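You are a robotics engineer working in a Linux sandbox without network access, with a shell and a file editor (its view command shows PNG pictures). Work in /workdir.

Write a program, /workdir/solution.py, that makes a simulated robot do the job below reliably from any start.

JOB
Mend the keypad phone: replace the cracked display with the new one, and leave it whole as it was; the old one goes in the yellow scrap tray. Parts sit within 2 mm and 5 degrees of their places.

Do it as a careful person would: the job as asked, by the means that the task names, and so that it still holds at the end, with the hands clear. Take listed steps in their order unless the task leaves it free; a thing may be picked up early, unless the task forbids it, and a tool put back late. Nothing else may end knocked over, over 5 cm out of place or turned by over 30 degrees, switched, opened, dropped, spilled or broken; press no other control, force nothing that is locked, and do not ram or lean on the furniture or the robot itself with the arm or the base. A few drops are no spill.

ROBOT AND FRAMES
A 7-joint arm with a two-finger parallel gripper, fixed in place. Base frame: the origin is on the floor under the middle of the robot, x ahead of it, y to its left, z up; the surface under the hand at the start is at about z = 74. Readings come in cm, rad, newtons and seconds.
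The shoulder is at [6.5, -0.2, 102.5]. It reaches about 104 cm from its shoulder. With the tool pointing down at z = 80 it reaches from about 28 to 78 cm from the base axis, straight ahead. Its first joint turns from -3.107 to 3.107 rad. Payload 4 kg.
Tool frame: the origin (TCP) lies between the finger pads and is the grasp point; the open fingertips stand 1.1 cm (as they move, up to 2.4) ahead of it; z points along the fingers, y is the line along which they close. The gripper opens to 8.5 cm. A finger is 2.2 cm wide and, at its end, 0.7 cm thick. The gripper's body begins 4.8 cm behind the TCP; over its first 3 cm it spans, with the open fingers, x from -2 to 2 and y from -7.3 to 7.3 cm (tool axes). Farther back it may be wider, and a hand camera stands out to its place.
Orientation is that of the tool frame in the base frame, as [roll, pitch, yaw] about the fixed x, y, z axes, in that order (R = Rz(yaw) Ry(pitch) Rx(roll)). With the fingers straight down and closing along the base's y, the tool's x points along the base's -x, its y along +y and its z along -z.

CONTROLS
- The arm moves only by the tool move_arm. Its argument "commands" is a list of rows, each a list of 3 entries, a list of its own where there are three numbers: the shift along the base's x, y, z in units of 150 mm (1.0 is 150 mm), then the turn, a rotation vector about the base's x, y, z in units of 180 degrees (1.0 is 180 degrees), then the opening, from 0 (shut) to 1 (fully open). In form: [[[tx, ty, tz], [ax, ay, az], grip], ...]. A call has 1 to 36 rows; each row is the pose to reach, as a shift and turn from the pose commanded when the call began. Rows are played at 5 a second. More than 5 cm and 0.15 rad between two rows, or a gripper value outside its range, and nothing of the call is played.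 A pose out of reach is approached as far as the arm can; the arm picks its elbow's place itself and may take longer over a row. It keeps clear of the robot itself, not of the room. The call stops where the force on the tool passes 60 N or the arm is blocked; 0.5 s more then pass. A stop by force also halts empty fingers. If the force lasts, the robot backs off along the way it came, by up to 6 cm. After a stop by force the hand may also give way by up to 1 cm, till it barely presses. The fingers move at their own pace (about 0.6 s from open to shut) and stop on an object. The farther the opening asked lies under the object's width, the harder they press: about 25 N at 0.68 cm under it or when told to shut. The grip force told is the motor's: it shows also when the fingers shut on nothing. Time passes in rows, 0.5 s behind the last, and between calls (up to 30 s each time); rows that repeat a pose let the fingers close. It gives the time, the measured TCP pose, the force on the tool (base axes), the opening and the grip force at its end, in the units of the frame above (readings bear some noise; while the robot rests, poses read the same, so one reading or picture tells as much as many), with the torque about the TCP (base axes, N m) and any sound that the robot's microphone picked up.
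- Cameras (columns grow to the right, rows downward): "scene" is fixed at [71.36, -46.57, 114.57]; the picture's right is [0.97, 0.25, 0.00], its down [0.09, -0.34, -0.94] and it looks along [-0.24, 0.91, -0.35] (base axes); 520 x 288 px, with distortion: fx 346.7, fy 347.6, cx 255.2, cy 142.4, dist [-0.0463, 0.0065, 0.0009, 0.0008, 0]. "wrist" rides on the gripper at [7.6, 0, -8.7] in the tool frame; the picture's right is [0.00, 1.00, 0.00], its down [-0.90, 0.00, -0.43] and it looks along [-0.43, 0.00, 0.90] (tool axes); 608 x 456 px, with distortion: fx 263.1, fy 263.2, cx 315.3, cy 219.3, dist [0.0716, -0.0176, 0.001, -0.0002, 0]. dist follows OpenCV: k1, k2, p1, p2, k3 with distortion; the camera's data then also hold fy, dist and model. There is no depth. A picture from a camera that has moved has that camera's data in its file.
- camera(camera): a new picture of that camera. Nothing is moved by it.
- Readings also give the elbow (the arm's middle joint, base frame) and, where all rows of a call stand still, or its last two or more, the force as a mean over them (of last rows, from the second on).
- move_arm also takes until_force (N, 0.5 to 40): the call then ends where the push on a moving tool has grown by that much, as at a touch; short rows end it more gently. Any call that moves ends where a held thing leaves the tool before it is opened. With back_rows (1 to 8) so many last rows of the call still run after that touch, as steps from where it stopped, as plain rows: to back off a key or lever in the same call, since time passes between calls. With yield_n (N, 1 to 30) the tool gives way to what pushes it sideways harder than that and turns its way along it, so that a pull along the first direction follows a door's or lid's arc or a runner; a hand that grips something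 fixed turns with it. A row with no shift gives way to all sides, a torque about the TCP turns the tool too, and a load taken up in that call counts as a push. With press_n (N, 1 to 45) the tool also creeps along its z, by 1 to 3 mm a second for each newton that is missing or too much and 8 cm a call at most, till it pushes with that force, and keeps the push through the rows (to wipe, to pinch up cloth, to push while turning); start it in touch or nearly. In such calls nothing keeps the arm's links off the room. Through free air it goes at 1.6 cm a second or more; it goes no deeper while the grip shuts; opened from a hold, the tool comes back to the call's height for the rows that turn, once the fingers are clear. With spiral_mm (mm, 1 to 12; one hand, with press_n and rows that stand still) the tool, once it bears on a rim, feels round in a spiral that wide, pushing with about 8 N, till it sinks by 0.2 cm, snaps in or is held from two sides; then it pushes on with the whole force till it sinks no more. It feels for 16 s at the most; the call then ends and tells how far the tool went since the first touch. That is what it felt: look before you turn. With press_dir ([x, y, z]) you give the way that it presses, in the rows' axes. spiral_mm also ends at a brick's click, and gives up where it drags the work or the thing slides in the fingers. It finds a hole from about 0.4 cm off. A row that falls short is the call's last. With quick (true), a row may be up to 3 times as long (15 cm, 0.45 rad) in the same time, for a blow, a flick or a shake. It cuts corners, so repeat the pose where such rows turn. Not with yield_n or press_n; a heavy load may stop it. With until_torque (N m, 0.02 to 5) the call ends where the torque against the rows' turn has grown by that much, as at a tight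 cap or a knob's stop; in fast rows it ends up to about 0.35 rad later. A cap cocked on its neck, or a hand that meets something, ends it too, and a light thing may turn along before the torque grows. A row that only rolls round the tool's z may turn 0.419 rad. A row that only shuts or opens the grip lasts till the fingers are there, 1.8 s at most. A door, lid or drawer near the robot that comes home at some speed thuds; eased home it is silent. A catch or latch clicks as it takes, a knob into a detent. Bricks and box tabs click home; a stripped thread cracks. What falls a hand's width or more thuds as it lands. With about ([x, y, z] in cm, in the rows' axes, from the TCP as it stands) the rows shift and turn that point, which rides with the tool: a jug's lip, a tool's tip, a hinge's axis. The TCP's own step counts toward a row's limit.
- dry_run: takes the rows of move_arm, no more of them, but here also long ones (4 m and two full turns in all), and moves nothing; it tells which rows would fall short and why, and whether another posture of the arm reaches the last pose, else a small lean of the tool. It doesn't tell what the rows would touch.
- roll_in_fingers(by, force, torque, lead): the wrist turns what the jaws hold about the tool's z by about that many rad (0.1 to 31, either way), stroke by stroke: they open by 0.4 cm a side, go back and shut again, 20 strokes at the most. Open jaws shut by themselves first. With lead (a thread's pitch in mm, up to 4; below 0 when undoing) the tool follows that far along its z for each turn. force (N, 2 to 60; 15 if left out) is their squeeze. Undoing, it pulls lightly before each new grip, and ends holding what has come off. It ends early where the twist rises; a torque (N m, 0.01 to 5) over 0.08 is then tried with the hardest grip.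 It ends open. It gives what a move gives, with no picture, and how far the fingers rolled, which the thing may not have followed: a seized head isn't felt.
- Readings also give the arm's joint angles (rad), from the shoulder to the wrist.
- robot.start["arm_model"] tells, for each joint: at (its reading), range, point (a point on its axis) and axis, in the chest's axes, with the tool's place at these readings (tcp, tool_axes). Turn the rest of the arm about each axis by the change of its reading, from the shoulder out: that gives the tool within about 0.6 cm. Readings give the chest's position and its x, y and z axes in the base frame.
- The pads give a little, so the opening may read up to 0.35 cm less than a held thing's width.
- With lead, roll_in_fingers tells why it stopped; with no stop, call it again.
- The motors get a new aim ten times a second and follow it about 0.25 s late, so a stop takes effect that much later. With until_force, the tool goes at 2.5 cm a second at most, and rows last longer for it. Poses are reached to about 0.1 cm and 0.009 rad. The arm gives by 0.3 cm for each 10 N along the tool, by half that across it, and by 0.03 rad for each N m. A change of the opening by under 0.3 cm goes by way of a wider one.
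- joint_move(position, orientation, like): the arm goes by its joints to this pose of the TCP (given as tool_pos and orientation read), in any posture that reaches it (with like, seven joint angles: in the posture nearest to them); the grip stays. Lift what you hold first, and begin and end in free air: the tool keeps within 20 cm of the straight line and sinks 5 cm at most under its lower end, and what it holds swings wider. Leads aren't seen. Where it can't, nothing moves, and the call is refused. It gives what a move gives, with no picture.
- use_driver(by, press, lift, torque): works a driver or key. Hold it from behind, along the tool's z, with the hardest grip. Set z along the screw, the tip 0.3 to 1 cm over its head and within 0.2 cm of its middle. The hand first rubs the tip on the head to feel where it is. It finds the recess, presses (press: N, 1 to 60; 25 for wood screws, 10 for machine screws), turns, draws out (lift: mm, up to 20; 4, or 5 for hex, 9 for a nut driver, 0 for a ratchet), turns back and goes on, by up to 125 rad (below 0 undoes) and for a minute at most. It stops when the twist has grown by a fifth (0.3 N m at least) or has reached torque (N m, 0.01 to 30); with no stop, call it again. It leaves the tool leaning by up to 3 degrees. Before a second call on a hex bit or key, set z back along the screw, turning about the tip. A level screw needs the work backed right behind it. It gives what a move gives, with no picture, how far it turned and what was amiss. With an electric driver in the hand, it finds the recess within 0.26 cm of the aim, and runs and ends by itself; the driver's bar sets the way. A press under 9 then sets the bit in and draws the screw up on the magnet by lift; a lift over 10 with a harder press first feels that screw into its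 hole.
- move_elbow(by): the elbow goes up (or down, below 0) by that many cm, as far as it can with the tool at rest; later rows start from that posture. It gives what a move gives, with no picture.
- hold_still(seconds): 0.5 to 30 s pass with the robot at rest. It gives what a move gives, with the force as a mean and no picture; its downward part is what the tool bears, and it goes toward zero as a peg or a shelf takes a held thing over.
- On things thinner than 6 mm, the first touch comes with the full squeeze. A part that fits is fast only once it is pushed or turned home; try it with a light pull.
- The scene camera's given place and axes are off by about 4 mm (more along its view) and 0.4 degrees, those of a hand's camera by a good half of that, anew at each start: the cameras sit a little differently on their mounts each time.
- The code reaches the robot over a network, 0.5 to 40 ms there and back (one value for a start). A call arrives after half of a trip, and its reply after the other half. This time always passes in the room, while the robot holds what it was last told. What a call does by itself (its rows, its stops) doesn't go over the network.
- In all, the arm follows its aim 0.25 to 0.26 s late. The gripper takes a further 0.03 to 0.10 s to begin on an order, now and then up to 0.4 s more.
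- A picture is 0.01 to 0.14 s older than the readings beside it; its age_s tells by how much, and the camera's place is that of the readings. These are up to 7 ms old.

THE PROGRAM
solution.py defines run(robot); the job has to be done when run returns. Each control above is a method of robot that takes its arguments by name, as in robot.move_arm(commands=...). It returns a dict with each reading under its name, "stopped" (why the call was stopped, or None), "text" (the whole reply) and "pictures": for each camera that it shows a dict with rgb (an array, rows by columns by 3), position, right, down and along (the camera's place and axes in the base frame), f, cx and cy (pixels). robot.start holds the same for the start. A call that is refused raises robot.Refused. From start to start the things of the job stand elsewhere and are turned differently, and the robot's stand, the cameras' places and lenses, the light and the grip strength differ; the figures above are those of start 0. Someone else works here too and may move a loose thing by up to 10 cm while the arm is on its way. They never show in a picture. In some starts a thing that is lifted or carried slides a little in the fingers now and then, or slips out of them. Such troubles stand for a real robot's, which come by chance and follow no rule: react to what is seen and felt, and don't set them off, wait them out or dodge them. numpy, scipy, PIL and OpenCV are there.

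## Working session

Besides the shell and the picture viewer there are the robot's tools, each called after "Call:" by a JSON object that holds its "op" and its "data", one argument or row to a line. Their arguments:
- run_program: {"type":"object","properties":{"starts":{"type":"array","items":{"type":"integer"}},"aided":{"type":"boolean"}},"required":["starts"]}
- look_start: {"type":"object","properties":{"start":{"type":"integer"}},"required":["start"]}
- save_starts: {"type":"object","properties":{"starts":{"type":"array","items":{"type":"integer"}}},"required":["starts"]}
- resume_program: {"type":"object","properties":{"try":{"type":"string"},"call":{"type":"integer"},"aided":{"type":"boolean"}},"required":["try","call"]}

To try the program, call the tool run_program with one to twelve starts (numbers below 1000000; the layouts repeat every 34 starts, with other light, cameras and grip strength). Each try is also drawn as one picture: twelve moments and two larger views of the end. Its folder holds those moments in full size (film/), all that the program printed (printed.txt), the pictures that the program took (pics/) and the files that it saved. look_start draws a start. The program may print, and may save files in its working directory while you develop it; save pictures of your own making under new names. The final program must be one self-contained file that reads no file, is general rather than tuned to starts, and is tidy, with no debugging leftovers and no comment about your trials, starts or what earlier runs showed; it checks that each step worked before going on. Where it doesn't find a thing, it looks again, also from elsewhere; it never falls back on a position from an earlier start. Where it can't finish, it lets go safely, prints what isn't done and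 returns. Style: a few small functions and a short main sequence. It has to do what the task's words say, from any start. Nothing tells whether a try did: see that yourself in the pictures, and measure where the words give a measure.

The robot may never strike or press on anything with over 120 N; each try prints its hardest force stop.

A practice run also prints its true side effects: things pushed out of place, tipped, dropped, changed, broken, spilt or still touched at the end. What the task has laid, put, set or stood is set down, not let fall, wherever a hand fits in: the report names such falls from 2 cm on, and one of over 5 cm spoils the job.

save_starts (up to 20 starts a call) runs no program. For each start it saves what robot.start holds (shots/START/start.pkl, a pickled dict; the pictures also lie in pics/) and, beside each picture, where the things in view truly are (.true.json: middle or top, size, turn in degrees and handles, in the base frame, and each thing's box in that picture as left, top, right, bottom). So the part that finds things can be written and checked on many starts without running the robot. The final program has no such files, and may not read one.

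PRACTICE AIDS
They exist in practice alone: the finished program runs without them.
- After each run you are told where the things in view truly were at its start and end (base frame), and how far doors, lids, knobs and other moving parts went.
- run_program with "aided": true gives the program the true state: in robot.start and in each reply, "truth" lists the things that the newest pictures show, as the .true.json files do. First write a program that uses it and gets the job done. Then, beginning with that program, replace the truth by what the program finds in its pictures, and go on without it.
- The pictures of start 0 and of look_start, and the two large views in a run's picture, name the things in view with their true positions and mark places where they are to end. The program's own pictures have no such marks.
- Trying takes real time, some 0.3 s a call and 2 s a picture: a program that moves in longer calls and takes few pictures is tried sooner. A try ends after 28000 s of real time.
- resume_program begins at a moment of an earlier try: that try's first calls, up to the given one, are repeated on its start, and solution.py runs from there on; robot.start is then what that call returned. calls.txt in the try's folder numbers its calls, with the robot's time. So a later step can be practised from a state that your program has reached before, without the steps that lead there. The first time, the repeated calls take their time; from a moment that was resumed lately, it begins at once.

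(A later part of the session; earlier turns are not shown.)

```bash
cd /workdir; cat dev/p3_vision.py dev/p4_hand.py
```

```text
# ---------------------------------------------------------------- vision

def camera_pose(picture):
    frame = pose(picture["position"])
    frame[:3, :3] = np.c_[picture["right"], picture["down"], picture["along"]]
    return frame


class View:
    """A picture with its lens and the tool pose it was taken from."""

    def __init__(self, picture, tool):
        rgb = picture["rgb"].astype(np.float32) / 255
        light = rgb.mean(2)
        self.maps = [light, rgb[..., 0] - rgb[..., 1], rgb[..., 1] - rgb[..., 2], light]
        self.tool = tool
        self.focal = np.array([picture["f"], picture.get("fy", picture["f"])])
        self.centre = np.array([picture["cx"], picture["cy"]])
        self.dist = picture.get("dist", np.zeros(5))

    def project(self, points, mount):
        """Pixels of base points; far outside the picture for those out of the lens's field."""
        q = apply(inv(self.tool @ mount), points)
        depth = np.maximum(q[..., 2], 1e-3)
        x, y = np.clip(q[..., 0] / depth, -1.5, 1.5), np.clip(q[..., 1] / depth, -1.5, 1.5)
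        k1, k2, p1, p2, k3 = self.dist
        r = x * x + y * y
        gain = 1 + r * (k1 + r * (k2 + r * k3))
        bent = np.stack([x * gain + 2 * p1 * x * y + p2 * (r + 2 * x * x),
                         y * gain + 2 * p2 * x * y + p1 * (r + 2 * y * y)], -1)
        return bent * self.focal + self.centre

    def sample(self, channel, pixels):
        return cv2.remap(self.maps[channel], pixels.astype(np.float32), None, cv2.INTER_CUBIC,
                         borderMode=cv2.BORDER_REPLICATE)

    def shows(self, pixels):
        return ((pixels > 3) & (pixels < np.array(self.maps[0].shape[::-1]) - 4)).all(-1)

    def top_down(self, frame, span, step, mount):
        """Pixels of a square grid that reaches span to each side in the frame's plane."""
        ticks = np.arange(-round(span / step), round(span / step) + 1) * step
        grid = np.stack([*np.meshgrid(ticks, ticks), np.zeros((len(ticks),) * 2)], -1)
        return self.project(apply(frame, grid), mount)


def patches(view, mount, channel, z):
    """Places of the strongly coloured patches at height z around the robot, the largest first."""
    span, step = 85, 0.5
    pixels = view.top_down(pose([0, 0, z]), span, step, mount)
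    mask = (view.sample(channel, pixels) > 0.8 * view.sample(LIGHT, pixels) + 0.03) & view.shows(pixels)
    mask = cv2.morphologyEx(mask.astype(np.uint8), cv2.MORPH_CLOSE, np.ones((5, 5)))
    _, _, stats, middles = cv2.connectedComponentsWithStats(mask)
    areas = stats[1:, cv2.CC_STAT_AREA] * step ** 2
    spots = [middles[1 + k] * step - span for k in np.argsort(-areas) if areas[k] > 12]
    return [pose([*spot, z]) for spot in spots if 20 < norm(spot) < 90]


def cracked(views, mount, at):
    """Whether the glass of a display at this pose has lines in it."""
    def roughness(view):
        glass = view.sample(LIGHT, view.top_down(raised(at, 0.3), 1.2, 0.06, mount))
        return (cv2.GaussianBlur(glass, None, 1) - cv2.GaussianBlur(glass, None, 3))[3:-3, 3:-3].std()
    return max(map(roughness, views)) > 0.018


def whole(views, mount, at):
    return not cracked(views, mount, at)


def bare_metal(views, mount, at):
    """Whether the rim of a retainer at this pose is of an even grey."""
    def unevenness(view):
        pixels = view.project(apply(at, RETAINER_RIM), mount)[None]
        light, red, yellow = (view.sample(channel, pixels) for channel in (LIGHT, RED, YELLOW))
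        return np.sqrt(light.var() + np.mean(red ** 2 + yellow ** 2)) / (light.mean() + 0.01)
    return min(map(unevenness, views)) < 0.24


def search(view, mount, edges, frame, span, step):
    """The few best (score, pose) for the edges in the frame's plane, within span and a quarter turn of it."""
    radius = norm(edges[:, :2], axis=1).max()
    pixels = view.top_down(raised(frame, np.median(edges[:, 2])), span + radius + 2 * step, step, mount)
    slopes = {}
    for channel in set(edges[:, 5].astype(int)):
        gy, gx = np.gradient(cv2.GaussianBlur(view.sample(channel, pixels), None, 0.8))
        weight = view.shows(pixels) / (np.hypot(gx, gy) + 0.025)
        slopes[channel] = gx * weight, gy * weight
    half = round(span / step)
    size, first = 2 * half + 1, len(pixels) // 2 - half
    best, yaws = np.zeros((2, size, size), np.float32)
    for yaw in np.linspace(-np.pi / 2, np.pi / 2, 2 * int(radius / step) + 3):
        spin = pose(turn=[0, 0, yaw])[:2, :2]
        cells = np.rint(edges[:, :2] @ spin.T / step).astype(int) + first
        score = np.zeros_like(best)
        for (col, row), (nx, ny), channel in zip(cells, (edges[:, 3:5] @ spin.T).tolist(), edges[:, 5]):
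            gx, gy = (g[row:row + size, col:col + size] for g in slopes[int(channel)])
            along = nx * gx + ny * gy
            score += np.abs(along) if channel == EITHER else along
        best, yaws = np.maximum(best, score), np.where(score > best, yaw, yaws)
    hits = []
    for _ in range(3):
        row, col = np.unravel_index(best.argmax(), best.shape)
        place = pose([(col - half) * step, (row - half) * step, 0], [0, 0, yaws[row, col]])
        hits.append((best[row, col] / len(edges), frame @ place))
        cv2.circle(best, (int(col), int(row)), round(2 / step), 0, -1)
    return hits


def find_edges(view, mount, edges, frame, reach):
    """For each edge point: the pixel of the nearest strong edge, its normal, and whether one is there."""
    here = view.project(apply(frame, edges[:, :3]), mount)
    tangent = np.c_[edges[:, 4], -edges[:, 3], np.zeros(len(edges))]
    tangent = view.project(apply(frame, edges[:, :3] + 0.05 * tangent), mount) - here
    tangent /= norm(tangent, axis=1, keepdims=True) + 1e-9
    normal = np.c_[tangent[:, 1], -tangent[:, 0]]
    offsets = np.arange(-reach - 2, reach + 2.01, 0.25)
    profile = np.zeros((len(edges), len(offsets)))
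    for channel in set(edges[:, 5].astype(int)):
        mine = edges[:, 5] == channel
        for side in (-1, 0, 1):
            pixels = (here + side * tangent)[:, None] + offsets[:, None] * normal[:, None]
            profile[mine] += view.sample(channel, pixels[mine]) / 3
    slope = gaussian_filter1d(profile, 2.4, axis=1, order=1, mode="nearest") * 4
    slope[edges[:, 5] == EITHER] = np.abs(slope[edges[:, 5] == EITHER])
    before, at, after, offsets = slope[:, :-2], slope[:, 1:-1], slope[:, 2:], offsets[1:-1]
    merit = np.where((at > before) & (at >= after) & (at > 0.008) & (abs(offsets) <= reach), at, 0)
    pick = np.arange(len(edges)), (np.sqrt(merit) * np.exp(-(offsets / reach) ** 2)).argmax(1)
    bend = np.minimum(before[pick] + after[pick] - 2 * at[pick], -1e-9)
    shift = offsets[pick[1]] + 0.125 * (before[pick] - after[pick]) / bend
    return here + shift[:, None] * normal, normal, (merit[pick] > 0) & view.shows(here)


def fit(views, mount, edges, frame, slack, mount_slack=(0,) * 6, reaches=(4, 2.5, 1.5)):
    """Refine a pose (and the camera's mount) within the slacks: shifts and turns in own axes.

    Returns the pose, the mount and how well the pictures bear it out (0 to 1), overall and on its weakest side.
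    """
    slacks = np.array([*slack, *mount_slack], float)
    free = slacks > 0

    def unpack(values):
        change = np.zeros(12)
        change[free] = values * slacks[free]
        return frame @ pose(change[:3], change[3:6]), mount @ pose(change[6:9], change[9:])

    def misses(values):
        thing, camera = unpack(values)
        points = apply(thing, edges[:, :3])
        return np.array([np.where(seen, ((view.project(points, camera) - pixels) * normal).sum(1), 9)
                         for view, (pixels, normal, seen) in zip(views, found)])

    def cost(values):
        miss = misses(values).ravel() / 0.4
        return np.r_[np.sign(miss) * np.sqrt(np.log1p(miss ** 2)), values]

    values = np.zeros(free.sum())
    for reach in reaches:
        thing, camera = unpack(values)
        found = [find_edges(view, camera, edges, thing, reach) for view in views]
        values = least_squares(cost, values, max_nfev=20).x
    borne = (np.abs(misses(values)) < 1.0).mean(0)
    sides = [borne[(edges[:, 3:] == side).all(1)] for side in np.unique(edges[:, 3:], axis=0)]
    return *unpack(values), (borne.mean() + min(side.mean() for side in sides if len(side) > 5)) / 2


# ---------------------------------------------------------------- the hand

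OPEN = 8.5
GRIP = pose(turn=np.array([1, 1, 0]) * np.pi / np.sqrt(2))  # the tool's axes in a gripped part's frame
GIVE = np.array([0.015, 0.015, 0.03])  # how far the arm gives per newton
SHOULDER, WRIST, REACH = np.array([6.3, 0, 102.5]), np.array([0, 0, -31]), 71.5
HIGH = 110  # height at which the hand is clear of everything on the bench


class Mishap(Exception):
    """A step went wrong and may be tried again."""


def fingertip(gap):
    """How far the fingertips stand ahead of the TCP."""
    return np.interp(gap, [0, 2, 3.65, 4.22, 5.05, 6, 7.04, 8.52], [2.38, 2.43, 2.3, 2.23, 2.09, 1.9, 1.64, 1.09])


def bearing(frame):
    return np.arctan2(frame[1, 3] - SHOULDER[1], frame[0, 3] - SHOULDER[0])


def least_lean(tools):
    """The smallest lean at which the wrist reaches all the poses that tools(lean) gives."""
    def stretch(lean):
        return max(REACH, *(norm(apply(tool, WRIST) - SHOULDER) for tool in tools(lean)))
    return min(sorted(np.arange(-30, 46) * 0.02, key=abs), key=stretch)


def finger_pose(gap, tips, depth, lean):
    """Tool pose in a part's frame with the fingers' lowest corner at height tips, leaning along y.

    What of the pads lies within depth over that corner is centred on the part.
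    """
    slant = abs(lean) + 1e-6
    aside = np.sign(lean) * max(0, 1.1 * np.cos(slant) - depth / np.tan(slant) / 2)
    return pose([0, aside, tips + 1.1 * np.sin(slant)], [lean, 0, 0]) @ GRIP @ pose([0, 0, -fingertip(gap)])


class Hand:
    """The gripper with its camera, force sensor and microphone. A move that is stopped raises Mishap."""

    def __init__(self, robot):
        self.robot = robot
        self.opening = OPEN
        self.zero = np.zeros(3)
        self.click = None  # the last sound of a clip: "snap" or "pop"
        self.read(robot.start)
        self.mount = inv(self.tool) @ camera_pose(robot.start["pictures"]["wrist"])

    def read(self, reply):
        self.tool = pose(reply["tool_pos"], Rotation.from_euler("xyz", reply["orientation"]).as_rotvec())
        self.gap = reply["finger_gap"]
        self.force = np.array(reply.get("mean force", reply["contact_force"])) - self.zero
        for heard in re.findall(r"heard:.*", reply["text"]):
            self.click = ([self.click] + re.findall("snap|pop", heard))[-1]
        log_reply(self, reply)  #D

    def call(self, control, **arguments):
        try:
            reply = control(**arguments)
        except self.robot.Refused as refusal:
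            raise Mishap(f"a move was refused: {refusal}")
        self.read(reply)
        if reply["stopped"]:
            raise Mishap(f"the hand was {reply['stopped']}")

    def shift(self, by=(0, 0, 0), turn=(0, 0, 0), gap=None, step=3.0, hold=0, **options):
        """Move straight by a shift and turn, then stand still for some rows."""
        self.opening = self.opening if gap is None else gap
        count = int(np.clip(np.ceil(max(norm(by) / step, norm(turn) / 0.12)), 1, 36 - hold))
        shares = np.minimum(np.arange(1, count + hold + 1) / count, 1)
        rows = [[(s * np.array(by) / 15).tolist(), (s * np.array(turn) / np.pi).tolist(), self.opening / OPEN]
                for s in shares]
        self.call(self.robot.move_arm, commands=rows, **options)

    def miss(self, goal):
        return goal[:3, 3] - self.tool[:3, 3], turn_of(goal @ inv(self.tool))

    def go(self, goal, **options):
        self.shift(*self.miss(goal), **options)

    def settle(self, goal, step=0.4):
        """Correct until the tool stands at the goal as closely as the arm can; zero the force there."""
        self.go(goal, step=step, hold=3, until_force=5)
        for _ in range(6):
            by, turn = self.miss(goal)
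            by, turn = by * (abs(by) > [0.06, 0.06, 0.1]), turn * (abs(turn) > 0.0055)
            if not by.any() and not turn.any():
                break
            self.shift(0.6 * by, 0.6 * turn, hold=3)
        self.zero, self.force = self.zero + self.force, np.zeros(3)

    def travel(self, goal, floor, gap=None):
        """Go to the goal; the way across stays above the height floor, and a touch ends the way down."""
        floor = max(floor, min(self.tool[2, 3], goal[2, 3]))
        if self.tool[2, 3] < floor - 0.1:
            self.go(raised(self.tool, floor - self.tool[2, 3]), step=1.5)
        self.go(raised(goal, max(0, floor - goal[2, 3])), gap=gap)
        if goal[2, 3] < floor - 0.1:
            self.go(goal, step=0.5, until_force=5)

    def relax(self, push=0.0):
        """Give way until only a downward push is left."""
        for _ in range(5):
            load = self.force - [0, 0, push]
            if abs(load).max() < 1.5:
                break
            self.shift(0.8 * GIVE * load, hold=3)

    def lower(self, goal, push):
        """Step down along the goal's line, giving way to guides, until it pushes that hard; the height left."""
        while self.force[2] < push:
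            by, _ = self.miss(goal)
            if by[2] > 0.6:
                raise Mishap("nothing took the hand's push")
            by = GIVE * self.force if norm(self.force) > 1.5 else 0.6 * by * (abs(by) > 0.06)
            self.shift([*by[:2], -0.1], hold=2)
        return self.tool[2, 3] - goal[2, 3]

    def touch_down(self, floor):
        """Sink slowly until something bears the hand, at most to the height floor."""
        with suppress(Mishap):
            while self.tool[2, 3] > floor and self.force[2] < 3:
                self.shift([0, 0, -3], step=0.1, until_force=2.5)

    def look(self):
        self.shift(hold=1)
        view = View(self.robot.camera(camera="wrist")["pictures"]["wrist"], self.tool)
        log_view(self, view)  #D
        return view

    def viewpoint(self, frame, distance):
        """A tool pose within reach from which the camera looks at the frame's origin."""
        def tool(lean):
            camera = pose(turn=[lean, 0, 0]) @ GRIP @ self.mount
            camera[:3, 3] = -distance * camera[:3, 2]
            return frame @ camera @ inv(self.mount)
        return tool(least_lean(lambda lean: [tool(lean)]))

    def face(self, heading):
        """Rise, and turn to a heading in an elbow-up posture with a free wrist."""
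        self.go(raised(self.tool, max(0, HIGH - self.tool[2, 3])), gap=OPEN)
        tool = pose(turn=[0, 0, heading - np.pi / 2]) @ GRIP
        self.call(self.robot.joint_move,
                  position=[SHOULDER[0] + 45 * np.cos(heading), 45 * np.sin(heading), HIGH],
                  orientation=Rotation.from_matrix(tool[:3, :3]).as_euler("xyz").tolist(),
                  like=[heading, 0.6, 0, 1.5, 0, 1.1, 0])
```

```bash
cd /workdir; cat dev/p5_job.py; cat dev/p6_dev.py
```

```text
# ---------------------------------------------------------------- finding things

NEAR, FAR = (17, 0), (27, 0.25)  # distance and lean of the camera's looks
SWEEP = ((0, 0), (-12, -4), (12, -4), (0, -12), (-24, -4), (24, -4))  # where to look round a thing's last place
LEVELS = (0.2, 1.3, 2.6, 3.9)  # heights over the bench at which a part is searched for
FLAT, FREE = [1, 1, 0, 0, 0, 0.1], [1, 1, 1, 0.2, 0.2, 0.2]  # slacks of what stands and of what may lie askew


def best(hits, count=1):
    return sorted(hits, key=lambda hit: -hit[0])[:count]


class Finder:
    """Finds things on the bench with the hand's camera."""

    def __init__(self, hand):
        self.hand = hand
        self.top, self.heading = 74.0, 0.0  # of the bench; set once the phone is found and felt
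        self.views, self.viewed = [], None  # the latest pictures since the last touch, and their aim

    def spots(self, channel, height):
        """Coloured patches over the bench, as the scene camera sees them, then as the raised hand does."""
        hand, z, ahead = self.hand, self.top + height, bearing(self.hand.tool)
        picture = hand.robot.camera(camera="scene")["pictures"]["scene"]
        yield from patches(View(picture, camera_pose(picture)), np.eye(4), channel, z)
        for turn in (0, -0.7, 0.7):
            hand.face(ahead + turn)
            yield from patches(hand.look(), hand.mount, channel, z)

    def look_at(self, spot, distance, lean=0.0, aside=0.0, swing=0.0):
        frame = pose(spot[:3, 3], [0, 0, self.heading + swing]) @ pose([aside, 0, 0], [lean, 0, 0])
        tool, floor = self.hand.viewpoint(frame, distance), self.top + 8
        self.hand.travel(raised(tool, max(0, floor - tool[2, 3])), floor, OPEN)
        return self.hand.look()

    def refine(self, thing, guess):
        """(quality, pose) of the thing in the latest pictures, near a guess."""
        mount, reach = self.hand.mount, 8 if thing.edges is TRAY else 4
        at, _, quality = fit(self.views, mount, thing.edges, guess, FREE if thing.seat else FLAT,
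                             reaches=(reach, 2.5, 1.5))
        likely = -0.4 < at[2, 3] - self.top < 5.5 and (not thing.test or thing.test(self.views, mount, at))
        return quality * likely, at if tilt_of(at) > 0.06 else level(at)

    def guesses(self, thing, around, span):
        """The likeliest poses of the thing in the latest pictures."""
        frames = [level(around, self.top + z) @ pose(turn=[0, 0, turn])
                  for z in (LEVELS if thing.seat else [0]) for turn in thing.turns]
        step = 0.4 if thing.edges is TRAY else 0.15
        hits = [hit for view in self.views for frame in frames
                for hit in search(view, self.hand.mount, thing.edges, frame, span, step)]
        return [at for _, at in best(hits, 12)]

    def sight(self, thing, guess, distance, lean):
        """Look at a guessed pose from two sides; (quality, pose) of what there is most like the thing."""
        spot = raised(guess, min(thing.height, 4))
        aim = np.r_[spot[:3, 3], distance]
        if not self.views or norm(aim - self.viewed) > 3:
            self.views = [self.look_at(spot, distance, lean + more, aside) for more, aside in ((0.4, -3), (0, 3))]
            self.viewed = aim
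        hits = [self.refine(thing, guess)]
        if hits[0][0] < (0.8 if thing.seat else 0.6):
            hits += [self.refine(thing, at) for at in self.guesses(thing, guess, 0.6 * distance)]
        if thing.edges is RETAINER:  # its inner and outer edges look alike
            at = best(hits)[0][1]
            hits += [self.refine(thing, at @ pose(0.43 * way)) for way in (*np.eye(3)[:2], *-np.eye(3)[:2])]
        log("sight", thing.name, distance, len(hits), best(hits)[0][0], **{thing.name: best(hits)[0][1]})  #D
        return best(hits)[0]

    def locate(self, thing):
        """Look for a thing where it was last seen, then round there; the longer it takes, the less will do."""
        last = pose(thing.at[:3, 3], [0, 0, self.heading])
        looks = [(thing.at, NEAR)] + [(last @ pose([x, y, 0]), FAR) for x, y in SWEEP]
        hits = []
        for count, (guess, look) in enumerate(looks):
            quality, at = self.sight(thing, guess, *look)
            if quality > 0.35:
                hits = best(hits + [self.sight(thing, at, *NEAR)])
            if hits and hits[0][0] > 0.63 - 0.03 * count:
                thing.at = hits[0][1]
                return
        raise Mishap(f"the {thing.name} was not found")

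    def stays(self, thing, view):
        """Whether the picture shows the thing where it was last seen."""
        at, _, quality = fit([view], self.hand.mount, thing.edges, thing.at, FLAT)
        log("stays", thing.name, quality, **{thing.name: at})  #D
        return quality > 0.3 and apart(at, thing.at) < 0.3

    def calibrate(self, spot):
        """Fit the closed phone and the camera's mount to pictures from all round a spot; the phone's pose or None."""
        hand, self.heading = self.hand, bearing(spot) - np.pi / 2
        hand.face(bearing(spot))
        view = self.look_at(spot, *FAR)
        frames = [pose([*spot[:2, 3], self.top], [0, 0, self.heading + turn]) for turn in (0, np.pi)]
        score, at = best(hit for frame in frames for hit in search(view, hand.mount, CLOSED_PHONE, frame, 12, 0.15))[0]
        log("phone score", score, phone=at)  #D
        if score < 0.25:
            return None
        self.heading = yaw_of(at)
        looks = (22, 0, 0, -1.3), (17, 0, 3, -0.7), (18, 0, -5, 0), (18, 0, 5, 0), (17, 0, -3, 0.7), (16, 0, 0, 1.4)
        views = [self.look_at(raised(at, 4.2), *look) for look in looks]
        at, mount, _ = fit(views, hand.mount, CLOSED_PHONE[len(CLAMP):], at, FLAT, MOUNT, (12, 6, 3))
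        at, mount, quality = fit(views, mount, CLOSED_PHONE, at, FLAT, MOUNT, (2, 1.5))
        log("calibration", quality, (inv(hand.mount) @ mount)[:3, 3], phone=at)  #D
        if quality < 0.5:
            return None
        hand.mount, self.survey = mount, views
        return at

    def correct_height(self, at, rise):
        """Take the bench to be higher by what was felt; the phone's pose."""
        self.top += rise
        at, self.hand.mount, _ = fit(self.survey, pose([0, 0, -rise]) @ self.hand.mount, CLOSED_PHONE,
                                     raised(at, rise), FLAT, MOUNT, (2, 1.5))
        return at


MOUNT = [0.4, 0.4, 0.4, 0.01, 0.01, 0.01]


# ---------------------------------------------------------------- the job

CARRY = 4.9  # height over the bench at which a carried part clears the keys
TRIES = 8


class Job:
    def __init__(self, robot):
        self.hand = Hand(robot)
        self.finder = Finder(self.hand)
        self.phone = Thing("phone", CLAMP, CLAMP_BLOCKS)
        self.tray = Thing("scrap tray", TRAY, TRAY_BLOCKS, turns=(0,))
        self.shell = Thing("front shell", SHELL, [(0, 0, 5.05, 11.4, 1.12)], seat=(0, 0, 3.3),
                           grips=SHELL_GRIPS, play=1.0, rails=3.7)
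        self.retainer = Thing("retainer", RETAINER, [(0, 0, 4.2, 5.15, 0.66)], turns=(0,), test=bare_metal,
                              seat=(0, 2.4, 3.59), grips=grips(4.2, 5.15, 1.3), rails=3.3)
        self.old, self.new = (Thing(name, DISPLAY, [(0, 0, 3.6, 4.6, 0.33)], test=test, seat=(0, 2.4, 3.82),
                                    grips=grips(3.6, 4.6, 1.2), tips=-0.08)
                              for name, test in (("cracked display", cracked), ("new display", whole)))
        self.things = [self.phone, self.tray, self.shell, self.retainer, self.old, self.new]
        self.part, self.held = None, None  # what the fingers hold, and its pose in the tool frame
        self.tried = []  # the grips that have failed since the last good one
        log_job(self)  #D

    # ---- places

    def seat(self, part):
        return self.phone.at @ pose(part.seat)

    def seated(self, part):
        off = inv(self.seat(part)) @ part.at
        return norm(off[:2, 3]) < 0.15 and abs(off[2, 3]) < 0.25 and norm(turn_of(off)) < 0.05

    def free_spot(self, part, avoid):
        """Free room on the bench between phone and tray, as far as can be from one of the two."""
        def clear(spot, thing):
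            other = inv(spot) @ thing.at
            room = abs(other[:2, 3]) - abs(other[:2, :2]) @ thing.size / 2
            return thing is part or (room > part.size / 2 + [3, 1]).any()
        way = self.tray.at[:3, 3] - self.phone.at[:3, 3]
        spots = [pose(share * way) @ self.phone.at for share in np.linspace(0, 1, 100)]
        spots = [spot for spot in spots if all(clear(spot, thing) for thing in self.things)]
        if not spots:
            raise Mishap("there is no free room on the bench")
        return max(spots, key=lambda spot: apart(spot, avoid.at))

    # ---- handling

    def approach(self, thing, at, tool, height, gap):
        """Stand the fingers a little over a tool pose in the frame at, and see that the thing is still there."""
        self.finder.views = []
        self.hand.travel(at @ raised(tool, height + 0.8), self.finder.top + 8, gap)
        self.hand.settle(at @ raised(tool, height))
        if not self.finder.stays(thing, self.hand.look()):
            raise Mishap(f"the {thing.name} has moved")

    def choose_grip(self, part):
        """The part's first grip that has not failed and for which other things leave the fingers room."""
        def hindrance(grip):
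            x, y, turn, width = grip
            tips = [(side * (width / 2 + u), v, part.tips) for side in (-1, 1) for u in (0.1, 0.6, 1.3)
                    for v in (-1.2, 0, 1.2)]
            tips = apply(part.at @ pose([x, y, 0], [0, 0, turn]), np.array(tips))
            depth = max(0.2, *(thing.depth(tips) for thing in self.things if thing is not part))
            return depth + 0.3 * self.tried.count(grip)
        return part.grips[0] if self.seated(part) else min(part.grips, key=hindrance)

    def pick(self, part, goal):
        """Grip the part so that it can be brought to the goal, and lift it; whether it is fit to be put in."""
        hand, at, grip = self.hand, part.at, self.choose_grip(part)
        x, y, turn, width = grip
        if self.seated(part):
            at = level(at, self.seat(part)[2, 3])
        elif at[2, 3] < self.finder.top + 0.2 and tilt_of(at) < 0.01:
            at = level(at, self.finder.top)

        def tool(lean):
            return pose([x, y, 0], [0, 0, turn]) @ finger_pose(width, part.tips, part.height - part.tips, lean)
        lean = least_lean(lambda lean: [raised(frame @ tool(lean), z) for frame in (at, goal) for z in (0, 4)])
        log("pick", part.name, "lean", lean, "grip", part.grips.index(grip))  #D
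        self.tried.append(grip)
        self.approach(part, at, tool(lean), part.height + 0.3, width + 1)
        hand.settle(at @ tool(lean), step=0.15)
        hand.shift(gap=0, hold=5)
        if abs(hand.gap - width) > 0.3:
            raise Mishap(f"the fingers missed the {part.name}")
        hand.relax()
        self.part, self.held, self.tried = part, inv(hand.tool) @ at, []
        log("gripped", hand.gap, hand.force, (inv(at) @ hand.tool @ inv(tool(lean)))[:3, 3])  #D
        hand.shift([0, 0, 1.2], step=0.2)
        hand.click = None
        return grip == part.grips[0]

    def carry(self, goal):
        """Bring the held part to a little over the goal."""
        tool, clear = goal @ inv(self.held), self.finder.top + CARRY - goal[2, 3]
        self.hand.travel(raised(tool, min(clear, 3)), tool[2, 3] + clear)

    def sits_right(self, view):
        """Measure anew how the part sits in the fingers; whether it can be fitted so."""
        part, planned = self.part, view.tool @ self.held
        slides = [pose([0, y, z], [tilt, 0, 0]) for tilt in (0, -0.15, 0.15) for z in (0, -0.4) for y in (0, -0.4, 0.4)]
        fits = [fit([view], self.hand.mount, part.edges, planned @ slide, [1, 1, 1, 0.2, 0.02, 0.03]) for slide in slides]
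        quality, at = best((quality - 0.1 * norm(at[:3, 3] - planned[:3, 3]), at) for at, _, quality in fits)[0]
        slide = inv(planned) @ at
        log("held", part.name, quality, slide[:3, 3], np.degrees(turn_of(slide)).round(1), **{part.name: at})  #D
        ray = (inv(planned) @ view.tool @ self.hand.mount)[1:3, 3]
        along, across = np.array([ray, [ray[1], -ray[0]]]) @ slide[1:3, 3] / norm(ray)
        if abs(along) < 0.3 and abs(across) < 0.07:  # one picture cannot tell so small a change of distance
            slide = pose([slide[0, 3], 0, 0], [turn_of(slide)[0] * (tilt_of(slide) > 0.03), 0, yaw_of(slide)])
        if quality > 0.5:
            self.held = self.held @ slide
        return quality > 0.5 and norm(slide[1:3, 3]) < part.play and norm(turn_of(slide)) < 0.12

    def insert(self):
        """Lower the held part into its seat, and let go."""
        hand, tool = self.hand, self.seat(self.part) @ inv(self.held)
        hand.settle(raised(tool, 1.0 if self.part is self.shell else 0.6))
        high = hand.lower(tool, 7 if self.part.rails else 2.5)
        log("lowered", high, hand.force, hand.click, (inv(tool) @ hand.tool)[:3, 3])  #D
        hand.relax(1.0)
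        self.let_go()

    def put_down(self):
        """Lower what the fingers still hold until it touches, and let go."""
        if self.part and self.hand.gap > 1:
            self.hand.touch_down(self.finder.top + 1.5)
            log("touched", self.hand.force, **{self.part.name: self.hand.tool @ self.held})  #D
        self.let_go()

    def let_go(self):
        hand = self.hand
        if self.part:
            self.part.at = level(hand.tool @ self.held)
        self.part, self.finder.views = None, []
        with suppress(Mishap):
            hand.shift(gap=min(OPEN, hand.gap + 1), hold=3)
            hand.shift([0, 0, 2], step=0.7)

    def bring(self, part, goal, home=None):
        """Move a part to a goal in its home, or on the bench; there too if the home has moved or the part has slid."""
        if not self.pick(part, goal) and home is self.phone:
            goal, home = self.free_spot(part, self.tray), None
        inject(self, goal)  #D
        self.carry(goal)
        view = self.hand.look() if home else None
        if home and not self.finder.stays(home, view):
            log("HOME MOVED")  #D
            self.carry(self.free_spot(part, home))
        elif home is self.phone:
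            if self.sits_right(view):
                return self.insert()
            log("REGRIP")  #D
            self.carry(self.free_spot(part, self.tray))
        self.put_down()

    def press(self, part, push):
        """Press on the rails of a part in the phone; how much too high they stand."""
        at = self.seat(part) @ pose([0, 0.3 if part is self.shell else 0, 0])

        def tool(lean):
            return finger_pose(part.rails, part.height, 0, lean)
        lean = least_lean(lambda lean: [at @ tool(lean)])
        self.approach(self.phone, at, tool(lean), 0.7, part.rails)
        high = self.hand.lower(at @ tool(lean), push)
        log("pressed", high, self.hand.force, self.hand.click)  #D
        self.hand.shift([0, 0, 2], step=0.7)
        return high

    # ---- the steps: each looks first, and tells that it is done or else acts once

    def survey(self):
        """Find phone and tray, calibrate the camera on the phone, and feel its height."""
        finder, phone = self.finder, self.phone
        self.tray.at = next(finder.spots(YELLOW, 1.2), None)
        phone.at = next((at for at in map(finder.calibrate, finder.spots(RED, 4)) if at is not None), None)
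        if phone.at is None or self.tray.at is None:
            raise Mishap("the phone or the tray was not found")
        phone.at = finder.correct_height(phone.at, self.press(self.shell, 2))
        log("top", finder.top, phone=phone.at)  #D
        for part in (self.shell, self.retainer, self.old):
            part.at = self.seat(part)
        self.tray.at = pose([*self.tray.at[:2, 3], finder.top], [0, 0, finder.heading])
        self.new.at = raised(pose(0.4 * (phone.at[:3, 3] - self.tray.at[:3, 3])) @ phone.at, 1)
        return True

    def take_off(self, part):
        self.finder.locate(part)
        if part.at[2, 3] < self.finder.top + 2 and apart(part.at, self.phone.at) > 7:
            return True
        self.finder.locate(self.phone)
        self.bring(part, self.free_spot(part, self.tray))

    def scrap(self, part):
        self.finder.locate(self.tray)
        self.finder.locate(part)
        if (abs((inv(self.tray.at) @ part.at)[:3, 3]) < [5, 4, 1]).all():
            return True
        self.bring(part, raised(self.tray.at, 0.4), self.tray)

    def put_in(self, part):
        self.finder.locate(self.phone)
        self.finder.locate(part)
        off = inv(self.seat(part)) @ part.at; log("OFF", part.name, off[:3, 3], np.degrees(turn_of(off)))  #D
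        if self.seated(part) and (not part.rails or self.press(part, 12) < 0.1 and self.hand.click == "snap"):
            return True
        self.bring(part, self.seat(part), self.phone)

    def attempt(self, step, *parts):
        """Repeat a step until it is done; whether it is."""
        for _ in range(TRIES):
            try:
                if step(*parts):
                    return True
            except Mishap as mishap:
                print("Mishap:", mishap)
                log("MISHAP", mishap)  #D
                self.put_down()
        return False


def run(robot):
    job = Job(robot)
    steps = [("find the phone and the tray", job.survey),
             ("take off the front shell", job.take_off, job.shell),
             ("take off the retainer", job.take_off, job.retainer),
             ("put the cracked display in the tray", job.scrap, job.old),
             ("put in the new display", job.put_in, job.new),
             ("clip on the retainer", job.put_in, job.retainer),
             ("clip on the front shell", job.put_in, job.shell)]
    while steps and job.attempt(*steps[0][1:]):
        steps.pop(0)
    with suppress(Mishap):
        job.hand.shift([0, 0, 8], gap=OPEN)
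    print("Not done: " + "; ".join(step[0] for step in steps) if steps else "The phone is mended.")




# ---------------------------------------------------------------- dev logging
import pickle, time
np.set_printoptions(precision=2, suppress=True, linewidth=200)
DEV = dict(truth={}, n=0, pics=0, t=0, job=None, verbose=True)
NAMES = {'front shell': ('red front shell', 0), 'retainer': ('display retainer', 0), 'cracked display': ('cracked display', 0), 'new display': ('new display', 0), 'phone': ('clamped keypad phone', 0), 'scrap tray': ('yellow scrap tray', 0)}


def _truth(reply):
    for t in reply.get('truth') or []:
        old = DEV['truth'].get(t['name'])
        job = DEV['job']
        if old and 'centre' in t and norm(np.subtract(t['centre'], old['centre'])) > 0.25 and not (job and job.part and NAMES[job.part.name][0] == t['name']):
            print('   #%d MOVED' % DEV['n'], t['name'], old['centre'], t['centre'], old['yaw'], t['yaw'], t['tilt'], file=open('log.txt', 'a'))
        DEV['truth'][t['name']] = t


def log_job(job):
    DEV['job'] = job
    robot = job.hand.robot
    camera = robot.camera

    class Wrap:
        def __getattr__(s, k):
            return getattr(robot, k)

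        def camera(s, **kw):
            r = camera(**kw); DEV['n'] += 1; _truth(r); DEV['last'] = r
            return r
    job.hand.robot = Wrap()


def log_reply(hand, reply):
    _truth(reply)
    if reply['time_s'] > 0:
        DEV['n'] += 1
    DEV['t'] = reply['time_s']
    ex = [x[:150] for x in reply['text'].split('\n') if x and not x.startswith(('time_s', 'tool_pos', 'orient', 'contact_f', 'ft_t', 'finger_g', 'gripper_f', 'joint a', 'elbow', 'chest', 'joints allow', 'truth', 'mean'))]
    job = DEV['job']
    if job and job.phone.at is not None:
        T = inv(job.phone.at) @ hand.tool
        tip = apply(T, np.array([0, 0, fingertip(hand.gap)]))
        with open('moves.txt', 'a') as f:
            print(DEV['n'], reply['time_s'], tip, np.degrees(turn_of(T @ inv(GRIP))).round(1), 'F', (inv(job.phone.at)[:3, :3] @ hand.force).round(1), 'gap', hand.gap, hand.tool[:3, 3], ex or '', file=f)
    if ex:
        print('   #%d' % DEV['n'], ex, file=open('log.txt', 'a'))


def log_view(hand, view):
    r = DEV['last']
    job = DEV['job']
    pickle.dump(dict(pic=r['pictures']['wrist'], tool=hand.tool, mount=hand.mount, gap=hand.gap, truth=r.get('truth'), phone=job.phone.at), open('v%03d.pkl' % DEV['n'], 'wb'))


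def log(*a, **kw):
    out = []
    job = DEV['job']
    for name, at in kw.items():
        if job.phone.at is not None:
            rel = inv(job.phone.at) @ at
            out += ['rel', rel[:3, 3], np.degrees(turn_of(rel)).round(1)]
        t = DEV['truth'].get(NAMES[name][0])
        if t:
            out += ['ERR', pose(turn=[0, 0, -job.finder.heading])[:3, :3] @ (at[:3, 3] - np.r_[t['centre'][:2], t['foot_top_z'][0]]), 'yaw %.1f' % (np.degrees(yaw_of(at)) - t['yaw']), 'tilt', t['tilt']]
    print('#%d' % DEV['n'], *['%.2f' % x if isinstance(x, (float, np.floating)) else x for x in a], *out, file=open('log.txt', 'a'))


INJECT = 0.0
RNG = np.random.default_rng()


def inject(job, goal):
    part, hand = job.part, job.hand
    key = part.name, goal[2, 3] > 77
    if RNG.random() > INJECT or DEV.setdefault('inj', []).count(key) >= 1:
        return
    DEV['inj'].append(key)
    a, b = hand.tool @ job.held, goal
    xs = [(inv(job.phone.at) @ f)[0, 3] for f in (a, b)]
    share = RNG.random()
    if RNG.random() < 0.6 and abs(xs[1] - xs[0]) > 5:
        x = RNG.uniform(0.5, 9.5) * np.sign(xs[0] + xs[1])
        share = float(np.clip((x - xs[0]) / (xs[1] - xs[0]), 0, 1))
    mid = pose(share * (b[:3, 3] - a[:3, 3])) @ a @ pose(turn=share * turn_of(inv(a) @ b))
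    mid[2, 3] = job.finder.top + CARRY
    tool = mid @ inv(job.held)
    hand.travel(tool, tool[2, 3])
    try:
        hand.shift(gap=hand.gap + 1.5, hold=6)
    except Mishap:
        pass
    hand.look()
    t = DEV['truth'].get(NAMES[part.name][0])
    rel = inv(job.phone.at) @ pose(t['centre'])
    log("INJECT", part.name, (inv(job.phone.at) @ mid)[:2, 3].round(1), '->', rel[:3, 3].round(1), 'yaw', t['yaw'] + 45, 'tilt', t['tilt'])
    job.part.at = level(hand.tool @ job.held)
    job.part = None
    raise Mishap("injected")
```

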